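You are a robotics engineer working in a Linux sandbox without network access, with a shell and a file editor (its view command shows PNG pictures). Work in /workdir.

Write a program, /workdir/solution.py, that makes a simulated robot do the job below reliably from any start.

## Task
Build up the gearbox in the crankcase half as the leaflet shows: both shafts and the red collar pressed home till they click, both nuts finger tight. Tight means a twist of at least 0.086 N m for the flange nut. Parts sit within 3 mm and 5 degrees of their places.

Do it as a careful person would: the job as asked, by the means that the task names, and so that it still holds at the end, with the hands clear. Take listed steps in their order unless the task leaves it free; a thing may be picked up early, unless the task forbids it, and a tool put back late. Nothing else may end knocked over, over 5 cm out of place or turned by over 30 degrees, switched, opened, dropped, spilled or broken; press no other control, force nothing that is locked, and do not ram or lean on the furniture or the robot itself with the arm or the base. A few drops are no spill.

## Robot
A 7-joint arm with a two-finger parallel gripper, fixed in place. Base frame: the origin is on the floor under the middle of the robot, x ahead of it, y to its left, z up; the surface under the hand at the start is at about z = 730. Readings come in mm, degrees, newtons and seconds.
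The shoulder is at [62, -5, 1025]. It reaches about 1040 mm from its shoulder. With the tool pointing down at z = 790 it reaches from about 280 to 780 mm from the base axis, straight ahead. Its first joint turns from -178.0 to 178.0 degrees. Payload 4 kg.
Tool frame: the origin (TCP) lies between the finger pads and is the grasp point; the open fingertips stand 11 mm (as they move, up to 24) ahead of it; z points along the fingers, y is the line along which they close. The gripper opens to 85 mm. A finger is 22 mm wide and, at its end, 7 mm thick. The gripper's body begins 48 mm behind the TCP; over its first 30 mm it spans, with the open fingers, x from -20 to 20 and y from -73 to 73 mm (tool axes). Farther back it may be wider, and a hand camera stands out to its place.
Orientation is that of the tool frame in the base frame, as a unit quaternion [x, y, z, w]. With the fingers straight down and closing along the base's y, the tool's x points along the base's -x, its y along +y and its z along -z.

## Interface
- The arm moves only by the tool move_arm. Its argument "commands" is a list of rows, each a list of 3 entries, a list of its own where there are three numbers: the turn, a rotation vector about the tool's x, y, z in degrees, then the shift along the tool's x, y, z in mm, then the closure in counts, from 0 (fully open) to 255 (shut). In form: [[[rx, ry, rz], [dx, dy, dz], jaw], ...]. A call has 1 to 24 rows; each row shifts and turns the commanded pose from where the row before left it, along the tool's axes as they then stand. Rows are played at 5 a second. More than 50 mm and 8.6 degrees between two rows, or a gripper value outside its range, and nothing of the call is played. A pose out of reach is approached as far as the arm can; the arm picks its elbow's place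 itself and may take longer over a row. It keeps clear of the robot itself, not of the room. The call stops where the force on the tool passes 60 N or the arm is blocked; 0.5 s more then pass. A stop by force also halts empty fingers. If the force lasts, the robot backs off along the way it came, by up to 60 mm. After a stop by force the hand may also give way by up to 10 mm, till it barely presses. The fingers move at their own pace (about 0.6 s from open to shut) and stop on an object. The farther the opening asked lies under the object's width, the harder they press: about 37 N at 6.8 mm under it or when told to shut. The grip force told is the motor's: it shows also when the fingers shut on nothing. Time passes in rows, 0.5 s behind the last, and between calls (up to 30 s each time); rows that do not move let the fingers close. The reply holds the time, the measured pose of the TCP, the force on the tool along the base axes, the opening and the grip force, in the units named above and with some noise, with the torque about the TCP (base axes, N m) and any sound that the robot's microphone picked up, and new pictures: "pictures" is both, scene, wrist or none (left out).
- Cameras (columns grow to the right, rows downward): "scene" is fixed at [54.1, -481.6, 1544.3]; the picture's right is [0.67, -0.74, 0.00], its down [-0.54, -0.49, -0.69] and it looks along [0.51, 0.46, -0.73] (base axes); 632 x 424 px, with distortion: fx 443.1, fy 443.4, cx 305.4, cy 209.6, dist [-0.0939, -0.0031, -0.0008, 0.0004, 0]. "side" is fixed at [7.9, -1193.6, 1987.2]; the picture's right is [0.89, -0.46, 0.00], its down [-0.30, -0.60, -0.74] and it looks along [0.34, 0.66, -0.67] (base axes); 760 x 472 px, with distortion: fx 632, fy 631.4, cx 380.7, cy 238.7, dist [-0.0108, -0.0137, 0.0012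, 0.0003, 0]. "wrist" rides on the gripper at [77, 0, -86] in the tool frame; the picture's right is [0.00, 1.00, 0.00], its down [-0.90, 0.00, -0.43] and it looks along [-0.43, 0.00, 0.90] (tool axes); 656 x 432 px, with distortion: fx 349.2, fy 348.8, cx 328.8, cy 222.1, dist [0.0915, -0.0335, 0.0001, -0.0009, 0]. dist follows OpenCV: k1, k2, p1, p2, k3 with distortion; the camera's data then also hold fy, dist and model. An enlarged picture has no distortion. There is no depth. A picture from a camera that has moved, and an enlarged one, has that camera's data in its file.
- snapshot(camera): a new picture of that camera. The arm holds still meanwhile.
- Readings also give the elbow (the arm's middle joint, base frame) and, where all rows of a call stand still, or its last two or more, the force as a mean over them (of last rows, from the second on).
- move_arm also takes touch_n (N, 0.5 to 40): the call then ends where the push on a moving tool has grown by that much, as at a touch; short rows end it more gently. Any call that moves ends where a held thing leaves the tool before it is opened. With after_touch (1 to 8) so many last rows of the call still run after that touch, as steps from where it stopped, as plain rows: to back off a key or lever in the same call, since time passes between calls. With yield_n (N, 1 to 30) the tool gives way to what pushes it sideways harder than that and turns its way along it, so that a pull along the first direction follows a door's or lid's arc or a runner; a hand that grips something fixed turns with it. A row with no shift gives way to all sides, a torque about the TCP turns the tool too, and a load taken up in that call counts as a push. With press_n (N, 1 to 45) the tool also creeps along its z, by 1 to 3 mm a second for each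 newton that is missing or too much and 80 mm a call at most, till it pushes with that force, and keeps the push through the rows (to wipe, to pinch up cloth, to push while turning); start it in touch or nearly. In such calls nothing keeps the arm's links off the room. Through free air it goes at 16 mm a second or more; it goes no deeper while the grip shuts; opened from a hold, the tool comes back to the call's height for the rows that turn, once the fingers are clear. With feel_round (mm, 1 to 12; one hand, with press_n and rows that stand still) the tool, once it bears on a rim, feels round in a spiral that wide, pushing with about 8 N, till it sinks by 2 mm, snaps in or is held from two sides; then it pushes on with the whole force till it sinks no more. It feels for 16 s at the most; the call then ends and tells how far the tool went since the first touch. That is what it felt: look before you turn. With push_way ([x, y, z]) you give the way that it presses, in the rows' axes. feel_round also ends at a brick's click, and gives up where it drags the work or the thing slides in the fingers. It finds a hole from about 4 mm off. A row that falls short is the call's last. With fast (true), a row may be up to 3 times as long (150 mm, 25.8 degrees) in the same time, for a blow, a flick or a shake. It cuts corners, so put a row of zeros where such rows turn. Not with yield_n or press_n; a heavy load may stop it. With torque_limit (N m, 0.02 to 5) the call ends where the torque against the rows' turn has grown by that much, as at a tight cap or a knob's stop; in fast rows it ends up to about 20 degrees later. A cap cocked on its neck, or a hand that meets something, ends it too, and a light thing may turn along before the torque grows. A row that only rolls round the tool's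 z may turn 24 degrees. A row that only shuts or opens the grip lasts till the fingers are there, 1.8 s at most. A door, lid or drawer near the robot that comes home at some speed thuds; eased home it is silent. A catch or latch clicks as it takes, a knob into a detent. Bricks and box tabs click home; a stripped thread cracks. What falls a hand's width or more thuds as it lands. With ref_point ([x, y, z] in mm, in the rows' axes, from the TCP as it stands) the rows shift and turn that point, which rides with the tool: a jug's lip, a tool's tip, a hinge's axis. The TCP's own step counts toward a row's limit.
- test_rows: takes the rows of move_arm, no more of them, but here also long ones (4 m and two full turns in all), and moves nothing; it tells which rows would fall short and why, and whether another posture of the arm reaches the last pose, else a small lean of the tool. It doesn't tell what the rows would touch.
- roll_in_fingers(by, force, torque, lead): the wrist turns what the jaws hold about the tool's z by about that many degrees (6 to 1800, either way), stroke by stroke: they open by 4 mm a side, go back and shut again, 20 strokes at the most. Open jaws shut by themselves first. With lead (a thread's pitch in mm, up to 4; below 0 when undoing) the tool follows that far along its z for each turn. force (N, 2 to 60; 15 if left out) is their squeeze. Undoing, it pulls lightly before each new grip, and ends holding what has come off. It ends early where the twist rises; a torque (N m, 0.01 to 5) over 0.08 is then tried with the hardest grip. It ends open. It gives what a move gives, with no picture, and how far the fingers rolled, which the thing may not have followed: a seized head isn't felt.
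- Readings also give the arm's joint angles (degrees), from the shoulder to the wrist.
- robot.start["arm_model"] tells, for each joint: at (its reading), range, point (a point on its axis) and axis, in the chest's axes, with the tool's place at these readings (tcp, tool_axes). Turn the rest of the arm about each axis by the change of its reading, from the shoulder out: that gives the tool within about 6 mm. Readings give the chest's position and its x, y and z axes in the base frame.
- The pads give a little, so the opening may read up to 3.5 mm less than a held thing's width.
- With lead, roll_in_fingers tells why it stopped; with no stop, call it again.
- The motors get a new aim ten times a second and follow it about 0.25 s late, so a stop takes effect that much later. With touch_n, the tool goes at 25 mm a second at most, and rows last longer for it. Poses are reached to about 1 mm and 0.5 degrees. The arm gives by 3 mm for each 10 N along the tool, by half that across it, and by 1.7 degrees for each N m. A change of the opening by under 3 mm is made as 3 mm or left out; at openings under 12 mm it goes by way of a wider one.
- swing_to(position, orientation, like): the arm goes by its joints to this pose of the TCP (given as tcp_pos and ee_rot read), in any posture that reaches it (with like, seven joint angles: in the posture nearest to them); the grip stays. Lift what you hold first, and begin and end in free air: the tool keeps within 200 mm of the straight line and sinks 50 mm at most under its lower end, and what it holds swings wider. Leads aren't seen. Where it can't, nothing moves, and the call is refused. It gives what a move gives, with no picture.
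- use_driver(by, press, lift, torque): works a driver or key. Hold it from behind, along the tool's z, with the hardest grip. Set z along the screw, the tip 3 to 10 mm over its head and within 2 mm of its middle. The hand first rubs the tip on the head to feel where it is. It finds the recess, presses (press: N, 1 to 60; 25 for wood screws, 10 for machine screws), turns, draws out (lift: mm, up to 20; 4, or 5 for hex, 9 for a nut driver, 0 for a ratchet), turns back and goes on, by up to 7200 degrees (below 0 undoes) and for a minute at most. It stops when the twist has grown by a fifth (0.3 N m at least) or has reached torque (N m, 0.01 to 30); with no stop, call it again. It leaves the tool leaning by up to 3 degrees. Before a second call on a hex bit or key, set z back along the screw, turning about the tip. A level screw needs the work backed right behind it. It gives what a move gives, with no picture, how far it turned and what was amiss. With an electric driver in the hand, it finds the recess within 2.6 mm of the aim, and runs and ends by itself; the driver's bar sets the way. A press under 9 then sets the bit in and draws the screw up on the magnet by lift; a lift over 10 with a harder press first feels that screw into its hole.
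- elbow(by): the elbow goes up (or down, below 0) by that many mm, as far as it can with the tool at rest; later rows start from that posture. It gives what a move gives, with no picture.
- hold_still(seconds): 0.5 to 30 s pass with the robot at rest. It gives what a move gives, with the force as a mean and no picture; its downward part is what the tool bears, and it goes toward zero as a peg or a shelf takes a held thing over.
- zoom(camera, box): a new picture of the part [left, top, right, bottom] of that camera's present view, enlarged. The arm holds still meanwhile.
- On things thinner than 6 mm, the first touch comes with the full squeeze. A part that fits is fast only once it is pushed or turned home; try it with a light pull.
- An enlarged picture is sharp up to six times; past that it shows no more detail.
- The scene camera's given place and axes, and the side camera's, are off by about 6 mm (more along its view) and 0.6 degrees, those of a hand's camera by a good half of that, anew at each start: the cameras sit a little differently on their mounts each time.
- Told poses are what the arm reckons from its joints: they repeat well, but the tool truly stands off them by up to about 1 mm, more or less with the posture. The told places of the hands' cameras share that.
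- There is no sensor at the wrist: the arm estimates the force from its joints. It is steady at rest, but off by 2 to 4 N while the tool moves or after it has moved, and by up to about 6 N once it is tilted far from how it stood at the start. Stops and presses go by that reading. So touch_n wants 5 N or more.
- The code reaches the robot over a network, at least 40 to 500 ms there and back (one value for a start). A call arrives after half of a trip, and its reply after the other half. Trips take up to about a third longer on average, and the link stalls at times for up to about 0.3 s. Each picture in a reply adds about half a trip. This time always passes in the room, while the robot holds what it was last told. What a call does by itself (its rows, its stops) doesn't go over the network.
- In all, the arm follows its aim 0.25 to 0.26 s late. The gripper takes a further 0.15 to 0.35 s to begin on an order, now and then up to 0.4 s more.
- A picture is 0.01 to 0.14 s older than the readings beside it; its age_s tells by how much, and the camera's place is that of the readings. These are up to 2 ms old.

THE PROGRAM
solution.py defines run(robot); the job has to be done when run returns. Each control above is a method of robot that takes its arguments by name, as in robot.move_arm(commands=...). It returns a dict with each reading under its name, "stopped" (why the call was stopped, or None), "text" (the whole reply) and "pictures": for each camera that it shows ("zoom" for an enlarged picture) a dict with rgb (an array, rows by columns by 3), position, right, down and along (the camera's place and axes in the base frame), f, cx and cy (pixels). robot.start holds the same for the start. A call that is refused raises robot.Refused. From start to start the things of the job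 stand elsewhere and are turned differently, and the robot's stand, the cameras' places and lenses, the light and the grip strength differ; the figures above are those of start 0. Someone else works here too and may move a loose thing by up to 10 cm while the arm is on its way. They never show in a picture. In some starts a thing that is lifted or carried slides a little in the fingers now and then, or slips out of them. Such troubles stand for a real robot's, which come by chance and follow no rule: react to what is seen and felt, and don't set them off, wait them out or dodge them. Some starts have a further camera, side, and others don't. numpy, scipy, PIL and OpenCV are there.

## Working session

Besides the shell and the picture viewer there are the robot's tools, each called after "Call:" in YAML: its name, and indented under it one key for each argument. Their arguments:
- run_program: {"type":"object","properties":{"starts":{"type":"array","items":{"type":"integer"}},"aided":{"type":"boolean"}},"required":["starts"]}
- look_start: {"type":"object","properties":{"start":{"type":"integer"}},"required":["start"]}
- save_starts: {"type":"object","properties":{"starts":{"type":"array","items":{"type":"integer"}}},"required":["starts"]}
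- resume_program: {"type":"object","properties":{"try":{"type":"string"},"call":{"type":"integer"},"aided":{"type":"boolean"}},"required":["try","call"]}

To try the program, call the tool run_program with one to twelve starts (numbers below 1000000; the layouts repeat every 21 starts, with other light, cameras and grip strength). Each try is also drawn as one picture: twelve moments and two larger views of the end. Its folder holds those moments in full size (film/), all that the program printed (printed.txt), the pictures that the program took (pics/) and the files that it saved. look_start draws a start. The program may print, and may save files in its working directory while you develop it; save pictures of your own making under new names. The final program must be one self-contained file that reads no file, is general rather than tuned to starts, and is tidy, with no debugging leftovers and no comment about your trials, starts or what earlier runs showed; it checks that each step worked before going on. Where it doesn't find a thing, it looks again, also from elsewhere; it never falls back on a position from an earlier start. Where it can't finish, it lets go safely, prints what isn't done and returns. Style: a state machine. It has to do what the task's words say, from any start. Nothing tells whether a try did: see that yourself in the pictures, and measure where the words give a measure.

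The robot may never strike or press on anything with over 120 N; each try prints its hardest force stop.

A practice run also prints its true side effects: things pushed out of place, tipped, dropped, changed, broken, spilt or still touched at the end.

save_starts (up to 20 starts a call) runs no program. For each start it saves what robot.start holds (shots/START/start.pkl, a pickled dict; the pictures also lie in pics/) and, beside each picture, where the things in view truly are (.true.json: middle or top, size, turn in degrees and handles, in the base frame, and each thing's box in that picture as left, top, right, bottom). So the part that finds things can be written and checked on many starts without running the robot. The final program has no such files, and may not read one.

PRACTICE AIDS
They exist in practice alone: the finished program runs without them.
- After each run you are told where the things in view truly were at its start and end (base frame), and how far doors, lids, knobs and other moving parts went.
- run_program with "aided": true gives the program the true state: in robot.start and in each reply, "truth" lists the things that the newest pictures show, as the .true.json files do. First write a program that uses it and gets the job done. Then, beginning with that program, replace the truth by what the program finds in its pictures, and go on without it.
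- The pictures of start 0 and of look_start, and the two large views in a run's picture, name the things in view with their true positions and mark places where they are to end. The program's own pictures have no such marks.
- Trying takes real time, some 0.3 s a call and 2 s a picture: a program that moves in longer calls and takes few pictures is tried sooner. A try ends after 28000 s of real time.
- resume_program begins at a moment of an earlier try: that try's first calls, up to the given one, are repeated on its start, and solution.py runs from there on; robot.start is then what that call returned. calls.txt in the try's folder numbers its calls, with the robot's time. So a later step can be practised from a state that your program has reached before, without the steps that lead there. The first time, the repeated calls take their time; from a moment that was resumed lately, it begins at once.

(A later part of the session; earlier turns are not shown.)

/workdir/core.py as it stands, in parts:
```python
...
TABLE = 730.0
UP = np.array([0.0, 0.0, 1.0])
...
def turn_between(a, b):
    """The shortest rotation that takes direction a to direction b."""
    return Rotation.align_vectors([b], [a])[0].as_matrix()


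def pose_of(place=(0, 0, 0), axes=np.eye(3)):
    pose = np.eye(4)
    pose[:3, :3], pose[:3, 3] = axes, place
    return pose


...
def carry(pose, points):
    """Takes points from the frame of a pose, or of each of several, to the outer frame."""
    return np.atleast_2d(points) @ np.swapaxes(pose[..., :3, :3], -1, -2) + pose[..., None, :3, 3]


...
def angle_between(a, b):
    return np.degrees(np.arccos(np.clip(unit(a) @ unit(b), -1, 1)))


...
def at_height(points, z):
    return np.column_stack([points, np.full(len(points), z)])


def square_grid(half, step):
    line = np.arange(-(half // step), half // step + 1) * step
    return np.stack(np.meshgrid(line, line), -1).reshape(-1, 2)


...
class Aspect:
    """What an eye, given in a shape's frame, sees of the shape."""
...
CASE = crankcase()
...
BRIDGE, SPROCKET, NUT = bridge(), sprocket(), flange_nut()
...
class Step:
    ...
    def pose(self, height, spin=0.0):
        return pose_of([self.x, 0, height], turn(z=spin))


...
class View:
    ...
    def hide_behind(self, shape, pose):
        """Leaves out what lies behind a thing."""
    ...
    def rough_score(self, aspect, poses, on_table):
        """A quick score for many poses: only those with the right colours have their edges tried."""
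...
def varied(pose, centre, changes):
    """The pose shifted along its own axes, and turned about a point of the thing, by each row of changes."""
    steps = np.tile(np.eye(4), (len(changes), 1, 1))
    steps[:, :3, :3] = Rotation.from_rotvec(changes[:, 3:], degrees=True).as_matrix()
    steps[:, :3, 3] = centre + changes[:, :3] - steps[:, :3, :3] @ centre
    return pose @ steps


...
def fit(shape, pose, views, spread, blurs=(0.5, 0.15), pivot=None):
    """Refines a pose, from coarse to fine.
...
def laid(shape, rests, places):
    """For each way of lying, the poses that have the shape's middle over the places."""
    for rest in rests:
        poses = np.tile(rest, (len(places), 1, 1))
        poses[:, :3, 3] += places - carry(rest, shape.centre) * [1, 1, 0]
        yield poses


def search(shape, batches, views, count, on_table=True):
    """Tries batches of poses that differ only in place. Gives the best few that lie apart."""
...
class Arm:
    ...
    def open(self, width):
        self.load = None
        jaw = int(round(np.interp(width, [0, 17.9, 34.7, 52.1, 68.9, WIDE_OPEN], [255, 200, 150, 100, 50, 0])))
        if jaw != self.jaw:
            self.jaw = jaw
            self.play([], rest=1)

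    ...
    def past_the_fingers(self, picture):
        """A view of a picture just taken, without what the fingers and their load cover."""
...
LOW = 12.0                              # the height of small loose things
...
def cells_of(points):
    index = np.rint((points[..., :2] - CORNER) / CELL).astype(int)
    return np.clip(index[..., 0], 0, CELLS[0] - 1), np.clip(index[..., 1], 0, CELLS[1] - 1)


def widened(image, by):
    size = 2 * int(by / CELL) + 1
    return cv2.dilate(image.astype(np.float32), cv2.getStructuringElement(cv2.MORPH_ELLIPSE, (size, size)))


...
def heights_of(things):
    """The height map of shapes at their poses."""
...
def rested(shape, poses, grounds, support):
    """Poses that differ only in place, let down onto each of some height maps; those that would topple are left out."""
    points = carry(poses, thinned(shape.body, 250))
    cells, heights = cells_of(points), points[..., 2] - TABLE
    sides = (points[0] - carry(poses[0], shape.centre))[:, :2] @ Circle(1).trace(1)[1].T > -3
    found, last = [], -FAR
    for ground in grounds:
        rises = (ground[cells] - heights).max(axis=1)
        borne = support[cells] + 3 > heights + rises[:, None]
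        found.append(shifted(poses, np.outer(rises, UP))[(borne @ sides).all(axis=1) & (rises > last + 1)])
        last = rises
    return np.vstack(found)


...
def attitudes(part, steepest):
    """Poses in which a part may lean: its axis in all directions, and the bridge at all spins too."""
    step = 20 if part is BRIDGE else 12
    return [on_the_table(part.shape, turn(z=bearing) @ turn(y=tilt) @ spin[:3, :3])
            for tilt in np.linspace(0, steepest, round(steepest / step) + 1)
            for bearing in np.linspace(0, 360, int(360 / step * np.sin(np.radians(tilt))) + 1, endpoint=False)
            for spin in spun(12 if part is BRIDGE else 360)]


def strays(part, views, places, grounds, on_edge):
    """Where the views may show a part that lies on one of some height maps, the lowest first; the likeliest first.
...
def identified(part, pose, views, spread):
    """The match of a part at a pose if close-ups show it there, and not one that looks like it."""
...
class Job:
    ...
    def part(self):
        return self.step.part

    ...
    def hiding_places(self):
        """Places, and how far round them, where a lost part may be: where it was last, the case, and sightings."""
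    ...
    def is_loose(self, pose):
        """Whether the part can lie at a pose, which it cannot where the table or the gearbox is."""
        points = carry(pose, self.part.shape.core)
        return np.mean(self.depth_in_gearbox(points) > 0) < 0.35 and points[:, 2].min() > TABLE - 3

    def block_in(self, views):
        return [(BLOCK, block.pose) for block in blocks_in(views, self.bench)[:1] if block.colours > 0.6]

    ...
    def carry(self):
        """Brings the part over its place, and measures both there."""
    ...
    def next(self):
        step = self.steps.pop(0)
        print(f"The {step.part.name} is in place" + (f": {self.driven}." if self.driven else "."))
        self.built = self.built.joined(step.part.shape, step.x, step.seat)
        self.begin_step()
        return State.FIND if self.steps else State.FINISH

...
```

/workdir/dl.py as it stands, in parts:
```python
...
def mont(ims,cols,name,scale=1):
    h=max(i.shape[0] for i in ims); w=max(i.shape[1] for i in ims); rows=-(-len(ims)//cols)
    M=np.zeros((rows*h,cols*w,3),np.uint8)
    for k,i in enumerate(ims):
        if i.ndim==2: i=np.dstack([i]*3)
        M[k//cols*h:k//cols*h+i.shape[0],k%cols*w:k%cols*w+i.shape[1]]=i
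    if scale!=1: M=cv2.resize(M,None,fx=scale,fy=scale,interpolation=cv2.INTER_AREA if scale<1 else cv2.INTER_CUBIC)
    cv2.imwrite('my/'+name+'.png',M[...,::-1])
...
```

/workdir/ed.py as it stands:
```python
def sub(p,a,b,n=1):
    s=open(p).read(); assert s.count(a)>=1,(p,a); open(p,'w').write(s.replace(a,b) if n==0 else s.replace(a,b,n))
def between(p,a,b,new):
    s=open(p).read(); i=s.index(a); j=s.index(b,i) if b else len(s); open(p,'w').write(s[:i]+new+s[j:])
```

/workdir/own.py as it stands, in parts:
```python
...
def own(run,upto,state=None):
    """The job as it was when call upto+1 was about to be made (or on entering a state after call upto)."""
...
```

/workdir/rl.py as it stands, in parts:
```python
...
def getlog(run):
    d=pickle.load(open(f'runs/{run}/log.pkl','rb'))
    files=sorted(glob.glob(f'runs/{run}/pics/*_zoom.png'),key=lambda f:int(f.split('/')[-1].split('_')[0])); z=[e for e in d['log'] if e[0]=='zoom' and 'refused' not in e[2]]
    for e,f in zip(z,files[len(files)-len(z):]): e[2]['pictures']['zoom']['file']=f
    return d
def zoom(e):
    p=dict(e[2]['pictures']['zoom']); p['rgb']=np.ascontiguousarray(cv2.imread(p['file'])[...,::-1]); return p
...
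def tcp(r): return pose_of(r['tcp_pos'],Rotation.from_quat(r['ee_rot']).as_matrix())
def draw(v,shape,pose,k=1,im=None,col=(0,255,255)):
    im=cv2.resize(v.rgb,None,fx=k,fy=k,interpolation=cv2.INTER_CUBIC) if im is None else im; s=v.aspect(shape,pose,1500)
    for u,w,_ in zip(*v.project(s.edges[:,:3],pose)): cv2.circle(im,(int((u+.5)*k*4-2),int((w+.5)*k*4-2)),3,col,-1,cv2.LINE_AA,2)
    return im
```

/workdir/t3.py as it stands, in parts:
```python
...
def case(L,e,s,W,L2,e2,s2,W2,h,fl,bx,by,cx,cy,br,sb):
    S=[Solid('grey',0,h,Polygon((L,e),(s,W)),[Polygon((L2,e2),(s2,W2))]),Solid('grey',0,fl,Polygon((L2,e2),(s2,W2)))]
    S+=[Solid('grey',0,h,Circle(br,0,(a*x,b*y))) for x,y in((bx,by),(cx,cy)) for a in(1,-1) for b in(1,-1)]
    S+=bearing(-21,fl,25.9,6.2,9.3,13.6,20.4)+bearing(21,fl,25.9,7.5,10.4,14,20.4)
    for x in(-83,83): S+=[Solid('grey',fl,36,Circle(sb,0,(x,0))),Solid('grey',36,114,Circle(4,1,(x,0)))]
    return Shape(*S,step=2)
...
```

View /workdir/my/a.png

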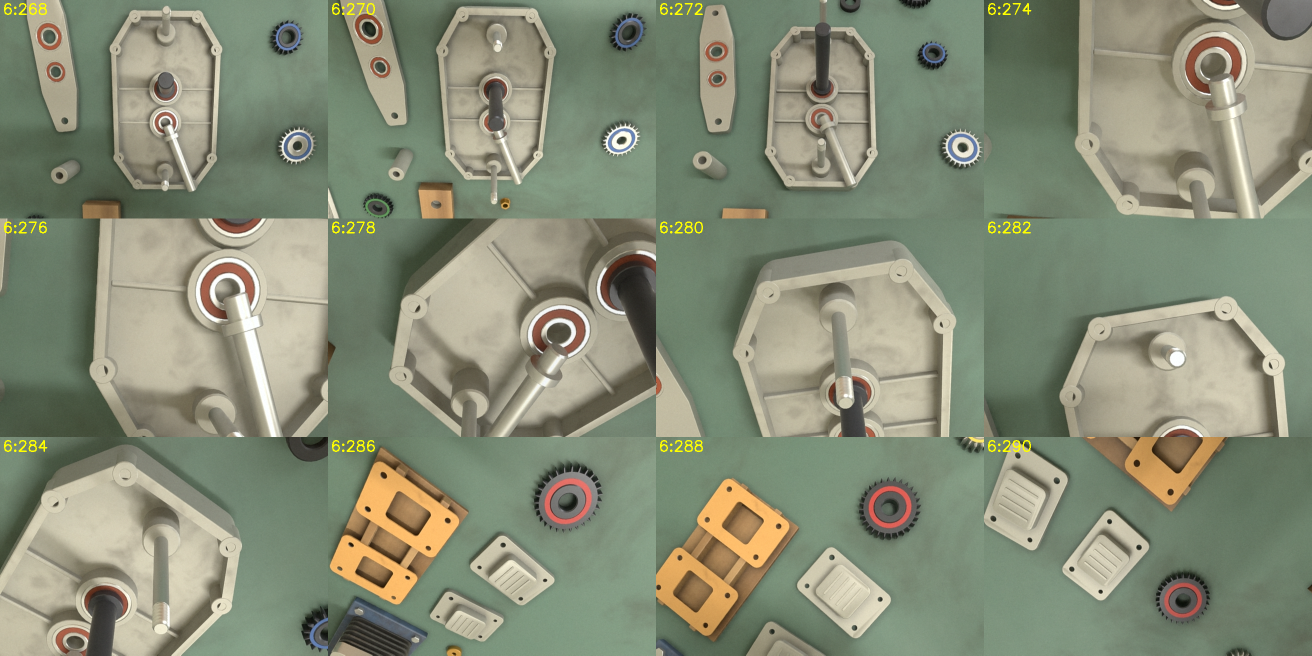

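```bash
cd /workdir && ulimit -v 3000000 && cat > e5.py <<'E'
from ed import *
H='src/h_find.py'
between(H,'    def slid_from(pose):','    other = max(others','''    def kept_at(pose):
        return fit(shape, pose, [view], [1.2, 0.7, 1.2, 0, 0.6, spin], (0.7, 0.3, 0.15), pivot)

    def slid_from(pose):
        rough = fit(shape, pose, [view], [3.5, 1, 3.5, 0, 4, spin], (1.3, 0.6), pivot)
        return fit(shape, rough.pose, [view], [1.5, 0.3, 1.5, 0, 2, spin / 4], (0.4, 0.15), pivot)

    kept, others = kept_at(pose), [slid_from(pose)]
    if shape.slender and max(kept.edges, others[0].edges) < 0.95:
        others += [kept_at(pose @ pose_of(shift * UP)) for shift in (-12, -8, -4, 4, 8, 12)]
        others += map(slid_from, varied(pose, pivot, np.outer(np.linspace(-60, 60, 16), [0, 0, 0, 0, 1, 0])))
''')
E
python3 e5.py; python3 mk.py; cat > t72.py <<'E'
from rl import *
from own import own
import core
run='028_start6'; j=own(run,266,'rummage'); d=getlog(run); L=d['log']; part=j.part; shape=part.shape
def V(i):
    j.arm.pose=tcp([e for e in L[:i] if e[0]!='zoom'][-1][2]); j.arm.width=85
    return j.arm.past_the_fingers(zoom(L[i])).hide_behind(j.built,j.case)
views=[V(i) for i in (268,270,272)]; close=[V(i) for i in (274,276,278)]
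C=np.linalg.inv(j.case)
def desc(p): q=C@p; return '%s -> %s'%(carry(q,0*UP)[0],carry(q,88*UP)[0])
for n in d['notes']:
    if n[1]=='fit' and 272<=n[0]<=278: print(n[0],'%.2f %.2f'%(n[3],n[4]),desc(n[5]),'|',desc(n[6]))
a,b=np.array([-24,2.,33]),np.array([-105,30,37.])
best=None
for sy in (1,-1):
  for e in (22,30,38):
    b[1]=e*sy; a[1]=2*sy
    p=j.case@pose_of(a,turn_between(UP,b-a)); m=fit(shape,p,views,[3,3,3,5,5,0],(1.3,0.6,0.3)); print('%.2f %.2f'%(m.edges,m.colours),desc(m.pose))
    if best is None or m.edges>best.edges: best=m
mont([draw(v,shape,best.pose) for v in views+close],3,'a',0.66)
pickle.dump(best.pose,open('my/true6.pkl','wb'))
print('close',identified(part,best.pose,close,[1.5,1.5,1.5,6,6,4]))
spot,half=j.case[:3,3],120+shape.radius
places=at_height(square_grid(half,3)+spot[:2],TABLE); places=places[widened(j.bench.taken,10)[cells_of(places)]>0]
grounds=[heights_of([(t,j.case)]) for t in (CASE,j.built)]; grounds.append(np.maximum(grounds[-1],LOW*j.bench.taken)); support=widened(grounds[-1],2)
mid=carry(best.pose,shape.centre)[0]; near=places[np.linalg.norm(places[:,:2]-mid[:2],axis=1)<5]
for att in attitudes(part,180):
    if angle_between(att[:3,2],best.pose[:3,2])<14:
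        P=rested(shape,next(laid(shape,[att],near)),grounds,support)
        A=Aspect(shape,shape.centre+400*att[2,:3],48)
        print('att %.0f'%angle_between(att[:3,2],best.pose[:3,2]),len(near),len(P),len(P) and (carry(P,shape.centre)[:,0,2].min()-mid[2],np.mean([v.rough_score(A,P,False) for v in views],axis=0).max()))
A=Aspect(shape,shape.centre+400*best.pose[2,:3],48); print('true',[v.rough_score(A,best.pose[None],False) for v in views])
t=time.time(); S=search(shape,(rested(shape,p,grounds,support) for p in laid(shape,attitudes(part,180),places)),views,10,on_table=False); print(time.time()-t)
for p in S:
    A=Aspect(shape,shape.centre+400*p[2,:3],48); print(desc(p),[float(v.rough_score(A,p[None],False)[0].round(2)) for v in views])
E
time python3 t72.py
```

```text
The dark shaft slipped from the fingers.
The dark shaft is in place: it clicked.
The bright shaft slipped from the fingers.
end state
272 0.58 0.81 [135.5  137.56  32.59] -> [ 53.1  122.94   5.4 ] | [138.96 139.93  28.1 ] -> [ 55.95 115.85  11.6 ]
272 0.65 0.94 [ 95.84 128.84   8.8 ] -> [  8.93 118.55  17.99] | [ 96.38 132.64   5.37] -> [ 11.26 117.8   22.02]
272 0.65 0.89 [111.58 131.25   6.11] -> [ 29.18 116.62  33.3 ] | [110.04 134.8    5.25] -> [ 29.51 115.56  35.06]
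272 0.66 0.90 [ 84.62 127.89   6.11] -> [  2.22 113.27  33.3 ] | [ 85.05 132.09   3.1 ] -> [  5.8  112.99  36.25]
272 0.55 0.84 [94.72 24.49 21.04] -> [102.87   8.11 107.12] | [95.15 24.36 21.18] -> [100.51   0.53 105.72]
272 0.91 0.89 [-42.96  73.2   41.3 ] -> [-41.82 -14.31  32.1 ] | [-41.48  73.83  43.66] -> [-41.06 -12.94  29.02]
272 0.62 0.86 [147.97 146.44   6.11] -> [ 70.63 114.45  33.3 ] | [148.09 145.98   3.36] -> [ 72.4  117.42  37.98]
272 0.56 0.68 [ 83.35 -37.61  17.64] -> [ 97.5  -26.02 103.72] | [ 84.07 -36.59  14.97] -> [ 91.05 -30.41 102.47]
272 0.81 1.00 [94.84 15.49 26.84] -> [102.99  -0.89 112.92] | [95.04 18.58 26.55] -> [101.22  -0.14 112.32]
272 0.68 0.97 [102.93   3.59 111.86] -> [ 95.21 -12.99  25.79] | [ 92.27   5.08 111.97] -> [103.82 -14.82  27.04]
278 0.53 0.93 [-41.48  73.83  43.66] -> [-41.06 -12.94  29.02] | [-41.98  74.83  40.56] -> [-40.24 -12.6   30.68]
278 0.53 0.90 [-41.48  73.83  43.66] -> [-41.06 -12.94  29.02] | [-41.52  74.86  40.42] -> [-40.46 -12.56  30.38]
278 0.42 0.95 [-41.06 -12.94  29.02] -> [-41.48  73.83  43.66] | [-41.05 -16.14  32.99] -> [-42.57  71.41  41.71]
278 0.46 0.91 [-41.06 -12.94  29.02] -> [-41.48  73.83  43.66] | [-32.63 -14.39  28.43] -> [-46.93  71.12  43.51]
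0.54 0.94 [-22.22  -5.44  31.74] -> [-104.79   24.81   35.16]
0.54 0.95 [-22.53  -5.35  31.79] -> [-100.95   34.27   36.64]
0.55 0.98 [-28.16  -5.64  29.34] -> [-103.77   38.94   35.66]
0.71 0.92 [-23.93  -3.1   37.68] -> [-109.5   -23.18   33.35]
0.94 1.00 [-25.44  -2.95  35.31] -> [-107.25  -35.36   36.29]
0.94 1.00 [-25.41  -2.93  35.38] -> [-107.18  -35.45   36.02]
close Match(pose=array([[ -0.38,   0.85,  -0.36, 602.4 ],
       [ -0.15,   0.33,   0.93,  26.75],
       [  0.91,   0.41,   0.  , 766.33],
       [  0.  ,   0.  ,   0.  ,   1.  ]]), edges=np.float64(0.9892941117286682), colours=np.float64(1.0), free=np.float64(0.0))
att 6 9 0 0
att 11 9 0 0
att 7 9 0 0
att 11 9 0 0
true [array([1.02]), array([0.79]), array([1.03])]
23.18963599205017
[135.5  137.56  32.59] -> [ 53.1  122.94   5.4 ] [0.2, 0.17, 0.84]
[ 95.84 128.84   8.8 ] -> [  8.93 118.55  17.99] [0.77, 0.7, 0.96]
[111.58 131.25   6.11] -> [ 29.18 116.62  33.3 ] [0.77, 0.62, 0.89]
[ 84.62 127.89   6.11] -> [  2.22 113.27  33.3 ] [0.76, 0.67, 0.94]
[94.72 24.49 21.04] -> [102.87   8.11 107.12] [0.09, 0.83, 0.04]
[-42.96  73.2   41.3 ] -> [-41.82 -14.31  32.1 ] [0.74, 0.81, 0.81]
[147.97 146.44   6.11] -> [ 70.63 114.45  33.3 ] [0.24, 0.14, 0.78]
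[ 83.35 -37.61  17.64] -> [ 97.5  -26.02 103.72] [0.15, 0.9, 0.14]
[94.84 15.49 26.84] -> [102.99  -0.89 112.92] [0.1, 0.76, 0.0]
[102.93   3.59 111.86] -> [ 95.21 -12.99  25.79] [0.0, 0.76, 0.0]
real	1m53.734s
user	3m23.933s
sys	0m1.926s
```

View /workdir/my/a.png

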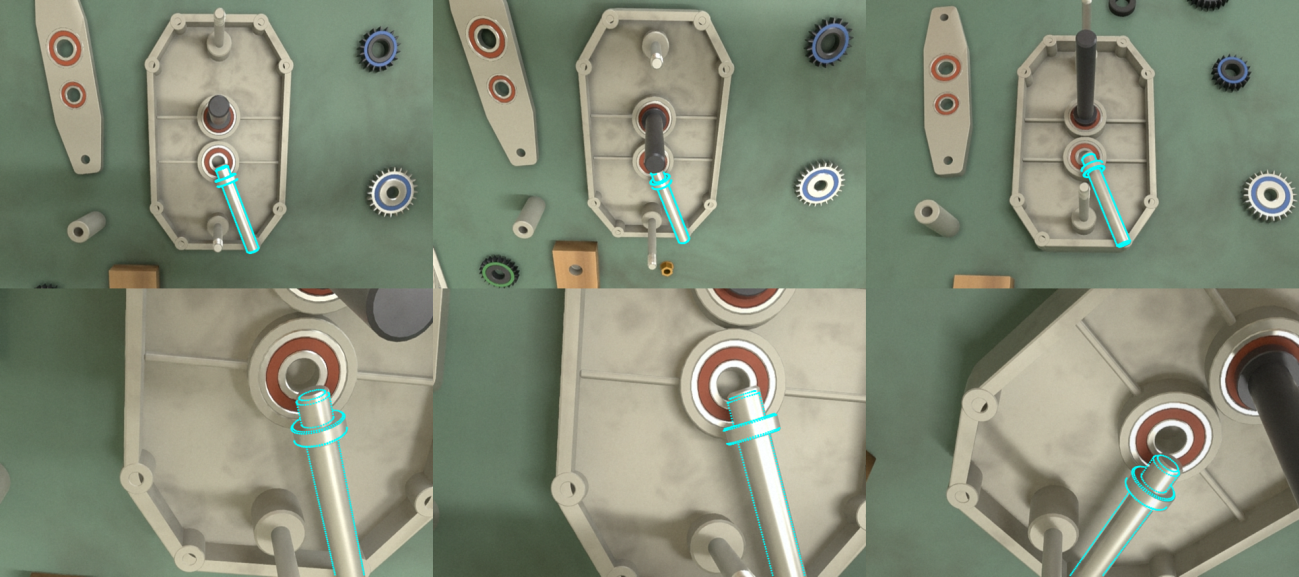

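```bash
cd /workdir && ulimit -v 3000000 && cat > e6.py <<'E'
from ed import *
sub('src/h_find.py','    step = 20 if part is BRIDGE else 12\n','    step = 20 if part is BRIDGE else 7.5 if part in SHAFTS else 12\n')
sub('src/f_bench.py','support[cells] + 3 > heights','support[cells] + max(3, 0.07 * shape.height) > heights')
E
python3 e6.py; python3 mk.py; cat > t73.py <<'E'
from rl import *
from own import own
import core
run=sys.argv[1]; d=getlog(run); L=d['log']
for start in map(int,sys.argv[2:]):
    j=own(run,start,'rummage'); part=j.part; shape=part.shape
    def V(i):
        j.arm.pose=tcp([e for e in L[:i] if e[0]!='zoom'][-1][2]); j.arm.width=85
        return j.arm.past_the_fingers(zoom(L[i])).hide_behind(j.built,j.case)
    Z=[i for i in range(start+1,start+9) if L[i][0]=='zoom'][:3]; views=[V(i) for i in Z]
    C=np.linalg.inv(j.case)
    def desc(p): q=C@p; return '%s -> %s'%(carry(q,0*UP)[0].round(),carry(q,shape.height*UP)[0].round())
    spot,half=j.hiding_places()[0]
    places=at_height(square_grid(half,3)+spot[:2],TABLE); places=places[widened(j.bench.taken,10)[cells_of(places)]>0]
    block=j.block_in(views)
    grounds=[heights_of([(t,j.case),*block]) for t in (CASE,j.built)]; grounds.append(np.maximum(grounds[-1],LOW*j.bench.taken))
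    t=time.time(); M=strays(part,views,places,grounds,False); print(run,start,part.name,'t %.0f'%(time.time()-t))
    M=[m for m in M if m.edges>0.65 and j.is_loose(m.pose)]
    for m in M[:4]: print('  %.2f %.2f'%(m.edges,m.colours),desc(m.pose))
    im=None
    for k,m in enumerate(M[:2]): im=draw(views[0],shape,m.pose,im=im,col=[(0,255,255),(255,0,0)][k])
    cv2.imwrite(f'my/r_{run}_{start}.png',(views[0].rgb if im is None else im)[...,::-1])
E
rm -f my/r_*; nproc; time (python3 t73.py 028_start6 266 355; python3 t73.py 028_start9 159; python3 t73.py 028_start14 144; python3 t73.py 028_start4 135) 2>&1 | grep -v "^The\|^end"; python3 -c "
from rl import *
mont([cv2.imread(f)[...,::-1] for f in sorted(glob.glob('my/r_*'))],3,'a',0.66)"
```

```text
2
Still running in the background as job /tmp/bash_jobs.1000/0fd3f8b2c7b8 (pid 32455).
```

```bash
cat /tmp/bash_jobs.1000/0fd3f8b2c7b8/stdout /tmp/bash_jobs.1000/0fd3f8b2c7b8/stderr; cd /workdir; for a in "4 290 297" "10 253 264" "12 189 202" "18 51 65" "18 152 160" "14 308 320"; do set -- $a; echo "== $a"; python3 sm.py 028_start$1 $2 $3 -v | cut -c1-170 | grep -v "^$"; done
```

```text
2
028_start6 266 bright shaft t 60
  1.11 0.98 [95. 12. 29.] -> [101.  14. 117.]
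  0.95 1.00 [-25.  -3.  35.] -> [-107.  -35.   36.]
  0.76 0.98 [-30.  59.  37.] -> [57. 57. 47.]
  0.79 0.92 [-2.  8. 38.] -> [-84. -26.  34.]
028_start6 355 bright shaft t 61
  0.92 1.00 [-25.  -3.  35.] -> [-107.  -36.   37.]
  0.79 0.97 [-13.   2.  35.] -> [-94. -30.  22.]
  0.71 0.94 [-43. -22.  26.] -> [-98.  44.  42.]
  0.82 0.82 [-11.   9.  33.] -> [-93. -23.  40.]
028_start9 159 dark shaft t 61
  0.93 0.94 [106.  13. 146.] -> [96. 11. 32.]
  0.96 0.88 [ 85. -38.  31.] -> [ 97. -16. 142.]
  0.86 0.93 [103.  11. 129.] -> [94. 12. 16.]
  0.75 0.89 [ 46. -12.  15.] -> [ 38. -15. 129.]
028_start14 144 dark shaft t 64
  1.11 1.00 [17. -5. 37.] -> [125. -41.  38.]
  0.77 0.97 [105. -13. 144.] -> [103.  -2.  30.]
  0.84 0.89 [ 0.  0. 34.] -> [108. -35.  41.]
  0.88 0.80 [145. -48.   8.] -> [ 58. -17.  75.]
028_start4 135 dark shaft t 71
  1.04 0.99 [30. -4. 38.] -> [136. -44.  34.]
  0.90 0.95 [103. -32.  31.] -> [104. -17. 144.]
  0.90 0.92 [ 86. -17. 100.] -> [ 89.  -2. 213.]
  0.92 0.89 [ 77. -11. 114.] -> [ 93.  -2. 227.]

real	10m52.851s
user	17m52.575s
sys	0m28.710s
== 4 290 297
290 zoom [231, 79, 429, 211]
 (bright shaft 1.16 1.00 0.0 d0.2) (bright shaft 1.16 1.00 0.0 d0.2) (bright shaft 0.74 0.85 0.0 d1.3) (bright shaft 0.74 0.85 0.0 d1.3)
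bright shaft t504: PICK@290
291 move 1  t508 [702.3 236.1 983.3] F [ 0.1  4.2 -2.1] w20.8   
292 move 5  t510 [730.  248.5 900.1] F [-2.3  2.4  0.1] w20.8   
293 move 5 {'touch_n': 9} t512 [730.4 248.  859.1] F [-0.4  2.3 -1. ] w20.8   
294 move 12 {'touch_n': 9} t515 [729.5 247.6 825.3] F [ 0.7  1.  -1.4] w20.8   
295 move 1  t516 [729.7 247.3 825.8] F [ 1.2  1.7 -1.4] w12.0   
bright shaft t516: CARRY@295
296 move 8  t518 [729.2 247.5 958.8] F [-0.4  4.9  0.2] w0.0 stopped in row 8: the held thing left the tool; the commanded pose is   
bright shaft t518: CHECK@296
297 move 1  t520 [729.3 247.5 959.2] F [-0.4  4.2  0.2] w85.2   
== 10 253 264
253 zoom [239, 83, 450, 224]
 (bright shaft 1.17 1.00 0.4 d0.5) (bright shaft 1.17 1.00 0.4 d0.6) (bright shaft 0.87 0.98 0.4 d1.0) (bright shaft 0.89 0.96 0.4 d1.0)
bright shaft t382: PICK@253
254 move 1  t385 [675.3 306.3 898.7] F [-0.9  0.2 -1.7] w21.8   
255 move 2  t386 [675.1 306.3 903.5] F [ 0.7 -0.6 -1.8] w21.8   
256 move 24  t391 [725.5 154.5 899.2] F [-1.2  1.  -0.2] w21.8   
257 move 2  t392 [725.6 154.2 898.5] F [-1.3  1.3 -0.9] w21.8   
258 move 10 {'touch_n': 9} t396 [724.1 153.2 800.1] F [-0.8  1.3  0.6] w21.8   
259 move 2  t397 [725.4 153.3 799.8] F [-0.9  2.   0.5] w21.8   
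260 move 8 {'touch_n': 9} t400 [725.4 154.3 777.3] F [-1.3  1.1  0.6] w21.8   
261 move 1  t401 [725.4 154.3 777.2] F [-1.2  1.2  0.6] w11.6   
262 move 14 {'touch_n': 20} t404 [724.7 154.6 812.4] F [-0.2  0.3 -1.2] w11.6   
bright shaft t404: CARRY@262
263 move 8  t405 [725.1 154.7 836.1] F [-1.2  1.3 -0.8] w0.0 stopped in row 4: the held thing left the tool; the commanded pose is   
bright shaft t405: CHECK@263
264 move 6  t407 [725.2 155.  899. ] F [-2.   1.4 -1.2] w0.0   
== 12 189 202
189 zoom [213, 58, 451, 217]
 (bright shaft 1.18 1.00 0.4 d0.6) (bright shaft 1.18 1.00 0.4 d0.6) (bright shaft 0.83 0.59 0.5 d0.9) (bright shaft 0.83 0.60 0.5 d0.9)
bright shaft t322: PICK@189
190 move 1  t325 [654.4 351.7 898.6] F [-1.1  0.5  2.3] w21.6   
191 move 2  t326 [654.1 351.5 903.6] F [-1.   0.7  1.6] w21.6   
192 move 15  t329 [709.2 249.9 900.4] F [-0.4  1.1  0.1] w21.6   
193 move 3 {'touch_n': 9} t331 [708.9 249.9 870.9] F [ 0.3 -0.3  0.9] w21.6   
194 move 2  t332 [709.2 249.8 872.8] F [ 0.6 -0.5  0.7] w21.6   
195 move 12 {'touch_n': 9} t335 [708.2 249.6 837.9] F [-1.1 -0.2  2. ] w21.6   
196 move 1  t336 [708.3 249.4 839.4] F [-0.8 -0.6  2.2] w11.7   
197 move 14 {'touch_n': 20} t339 [708.3 250.5 874.2] F [-0.9  0.9 -0.9] w11.7   
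bright shaft t339: CARRY@197
198 move 6  t341 [707.8 250.  959.8] F [1.1 1.2 0. ] w11.7   
199 move 6  t343 [564.  271.1 959.3] F [1.  0.9 0.4] w11.7   
200 zoom [177, 155, 484, 359]
 (bright shaft 1.17 0.90 0.8 d0.8) (bright shaft 1.25 0.90 0.8 d0.7) (bright shaft 1.18 0.90 0.8 d0.2)
201 move 11  t346 [615.2 -66.9 958.7] F [ 2.3 -0.1 -0.3] w0.0 stopped in row 11: the held thing left the tool; the commanded pose is thud 
bright shaft t346: CHECK@201
202 move 1  t347 [615.3 -66.5 958.9] F [ 2.4  0.1 -0.5] w85.3   
== 18 51 65
51 zoom [214, 53, 467, 222]
 (dark shaft 0.87 0.98 0.3 d0.3) (dark shaft 0.87 0.98 0.3 d0.3) (dark shaft 0.76 0.58 0.0 d1.9) (dark shaft 0.76 0.58 0.0 d1.8)
dark shaft t88: PICK@51
52 move 1  t91 [720.6 133.7 986.3] F [-0.1 -0.2 -2. ] w24.1   
53 move 5  t93 [741.7 129.4 900.1] F [ 0.3  0.5 -1.8] w24.1   
54 move 3 {'touch_n': 9} t94 [742.  128.8 872.6] F [ 0.8 -0.7 -2.1] w24.1   
55 move 12 {'touch_n': 9} t97 [741.4 129.1 839.4] F [ 0.8 -0.9 -1.7] w24.1   
56 move 1  t98 [741.6 128.8 839.7] F [ 0.4  0.1 -1.8] w14.8   
dark shaft t98: CARRY@56
57 move 8  t101 [741.1 128.6 985.4] F [ 0.6  0.  -3.8] w14.8   
58 move 10  t103 [603.9 -91.2 984. ] F [ 1.   0.8 -3.6] w14.8   
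59 zoom [125, 0, 530, 270]
 (case 1.33 1.00 0.7 d0.3)
60 zoom [154, 132, 504, 365]
 (dark shaft 0.73 0.98 0.0 d0.7) (dark shaft 0.78 0.97 0.0 d6.5) (dark shaft 0.67 0.98 0.0 d0.6) (dark shaft 0.51 0.94 0.1 d6.8) (dark shaft 0.47 0.96 0.1 d1.3) (dark sha
dark shaft t103: CARRY@60
61 move 14  t108 [ 486.8 -303.4  985.2] F [ 0.9  1.  -3.1] w14.8   
62 zoom [154, 132, 504, 365]
 (dark shaft 0.79 0.90 0.4 d1.6) (dark shaft 0.96 0.91 0.4 d3.6) (dark shaft 0.83 0.88 0.4 d1.2) (dark shaft 0.50 0.81 0.2 d2.7) (dark shaft 0.45 0.80 0.2 d2.2) (dark sha
dark shaft t108: SET_DOWN@62
63 move 5  t111 [ 396.  -244.   985.2] F [ 1.4 -0.1 -3.2] w14.8   
64 move 14 {'touch_n': 9} t115 [ 397.  -243.3  891. ] F [ 0.7  0.6 -1. ] w0.0 stopped in row 11: the held thing left the tool; the commanded pose is thud 
dark shaft t115: CHECK@64
65 move 3  t116 [ 397.  -243.4  899.8] F [ 0.9  0.5 -2.5] w0.0   
== 18 152 160
152 zoom [224, 81, 423, 213]
 (bright shaft 1.00 0.93 0.0 d0.2) (bright shaft 1.00 0.93 0.0 d0.2) (bright shaft 0.71 0.68 0.1 d0.2) (bright shaft 0.71 0.68 0.1 d0.3)
bright shaft t262: PICK@152
153 move 1  t266 [712.1 193.  986.2] F [ 0.6  0.1 -1. ] w21.6   
154 move 5  t268 [724.1 200.4 900.3] F [ 1.1  0.8 -2.6] w21.6   
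155 move 5 {'touch_n': 9} t270 [723.9 201.4 859.3] F [-0.1  1.1 -0.6] w21.3   
156 move 2  t271 [724.6 200.4 858.5] F [-0.2  1.2 -1. ] w21.6   
157 move 12 {'touch_n': 9} t274 [723.5 199.5 825.2] F [-0.3  1.  -0.3] w21.3   
158 move 1  t275 [723.5 200.  826.3] F [-0.7  1.3  0.5] w11.5   
bright shaft t275: CARRY@158
159 move 8  t277 [723.5 200.2 959.1] F [ 1.2 -0.1 -1.4] w0.0 stopped in row 8: the held thing left the tool; the commanded pose is   
bright shaft t277: CHECK@159
160 move 1  t278 [723.6 200.1 959.2] F [ 1.2 -0.1 -1.3] w85.1   
== 14 308 320
308 zoom [270, 157, 425, 260]
 (bright shaft 1.02 1.00 1.0 d0.3) (bright shaft 1.02 1.00 1.0 d0.3) (bright shaft 0.74 0.94 1.0 d0.5) (bright shaft 0.74 0.94 1.0 d0.4)
bright shaft t587: PICK@308
309 move 1  t592 [698.3 271.7 985. ] F [ 0.  -0.1 -0.7] w16.1   
310 move 11  t595 [669.7 196.4 902. ] F [ 0.1 -0.1  0.3] w16.1   
311 move 13 {'touch_n': 9} t601 [670.1 197.4 780.3] F [0.  0.6 0.1] w16.1   
312 move 2  t602 [670.3 197.5 780.8] F [0.3 0.5 0. ] w16.1   
313 move 2  t603 [670.6 196.4 781.8] F [ 0.   0.3 -0.2] w16.1   
314 move 2  t604 [669.3 197.  780.6] F [ 0.3  0.1 -0.2] w16.1   
315 move 2  t605 [670.2 197.6 780.6] F [ 0.6 -0.1 -0.2] w16.1   
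316 move 8 {'touch_n': 9} t608 [669.6 196.9 758.7] F [-0.3 -0.1  0.4] w16.1   
317 move 1  t609 [669.5 197.  758.7] F [-0.6 -0.1  0.7] w12.1   
318 move 14 {'touch_n': 20} t613 [669.  196.9 793.9] F [ 0.5  0.6 -2. ] w12.1   
bright shaft t613: CARRY@318
319 move 8  t615 [668.9 196.5 963.7] F [ 0.2  0.6 -0.3] w0.0 stopped in row 8: the held thing left the tool; the commanded pose is  thud 
bright shaft t615: CHECK@319
320 move 1  t617 [668.9 196.8 963.4] F [ 0.2  0.3 -0.3] w84.7   
```

View /workdir/my/a.png

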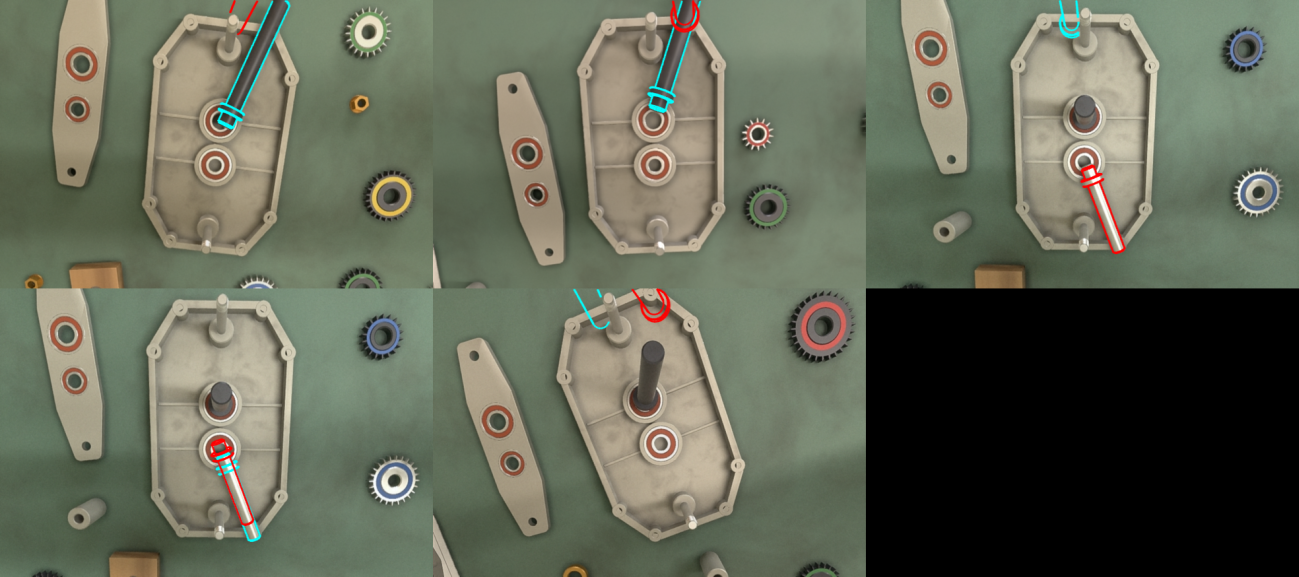

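```bash
cd /workdir && cp -r src src_v6 && python3 mk.py - && wc solution.py && awk 'length>120' solution.py | head && (python3 -m pyflakes solution.py 2>&1 | head) ; grep -n -i -E "dev_|open\(|pickle|truth|imwrite|start [0-9]|run [0-9]" solution.py | head -20; cat mk.py
```

```text
 2085 11800 98244 solution.py
python3.13: No module named pyflakes
901:    def open(self, width):
909:        self.open(0)
1579:            arm.open(WIDE_OPEN)
1660:        arm.open(WIDE_OPEN)
1694:        self.arm.open(WIDE_OPEN)
1817:        arm.open(part.width + grasp.play)
1828:            arm.open(part.width + grasp.play)
1832:            arm.open(part.width + grasp.play)
1860:        arm.open(RAKE_WIDTH)
1931:        arm.open(self.part.width + 2 * PLAY)
1971:        arm.open(self.part.width + PLAY)
1983:        arm.open(WIDE_OPEN)
2009:        arm.open(mate.width + PLAY)
2016:            arm.open(mate.width + PLAY)
2024:        arm.open(width)
2042:        arm.open(NUT.width + PLAY)
import glob,sys
def text(): return ''.join(open(f).read() for f in sorted(glob.glob('/workdir/src/[a-y]_*.py')))
if __name__=='__main__':
    t=text(); open('/workdir/core.py','w').write(t)
    if len(sys.argv)>1:
        open('/workdir/solution.py','w').write(t+''.join('\n\n'+open(f).read() for f in sys.argv[1:] if f!='-'))
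```

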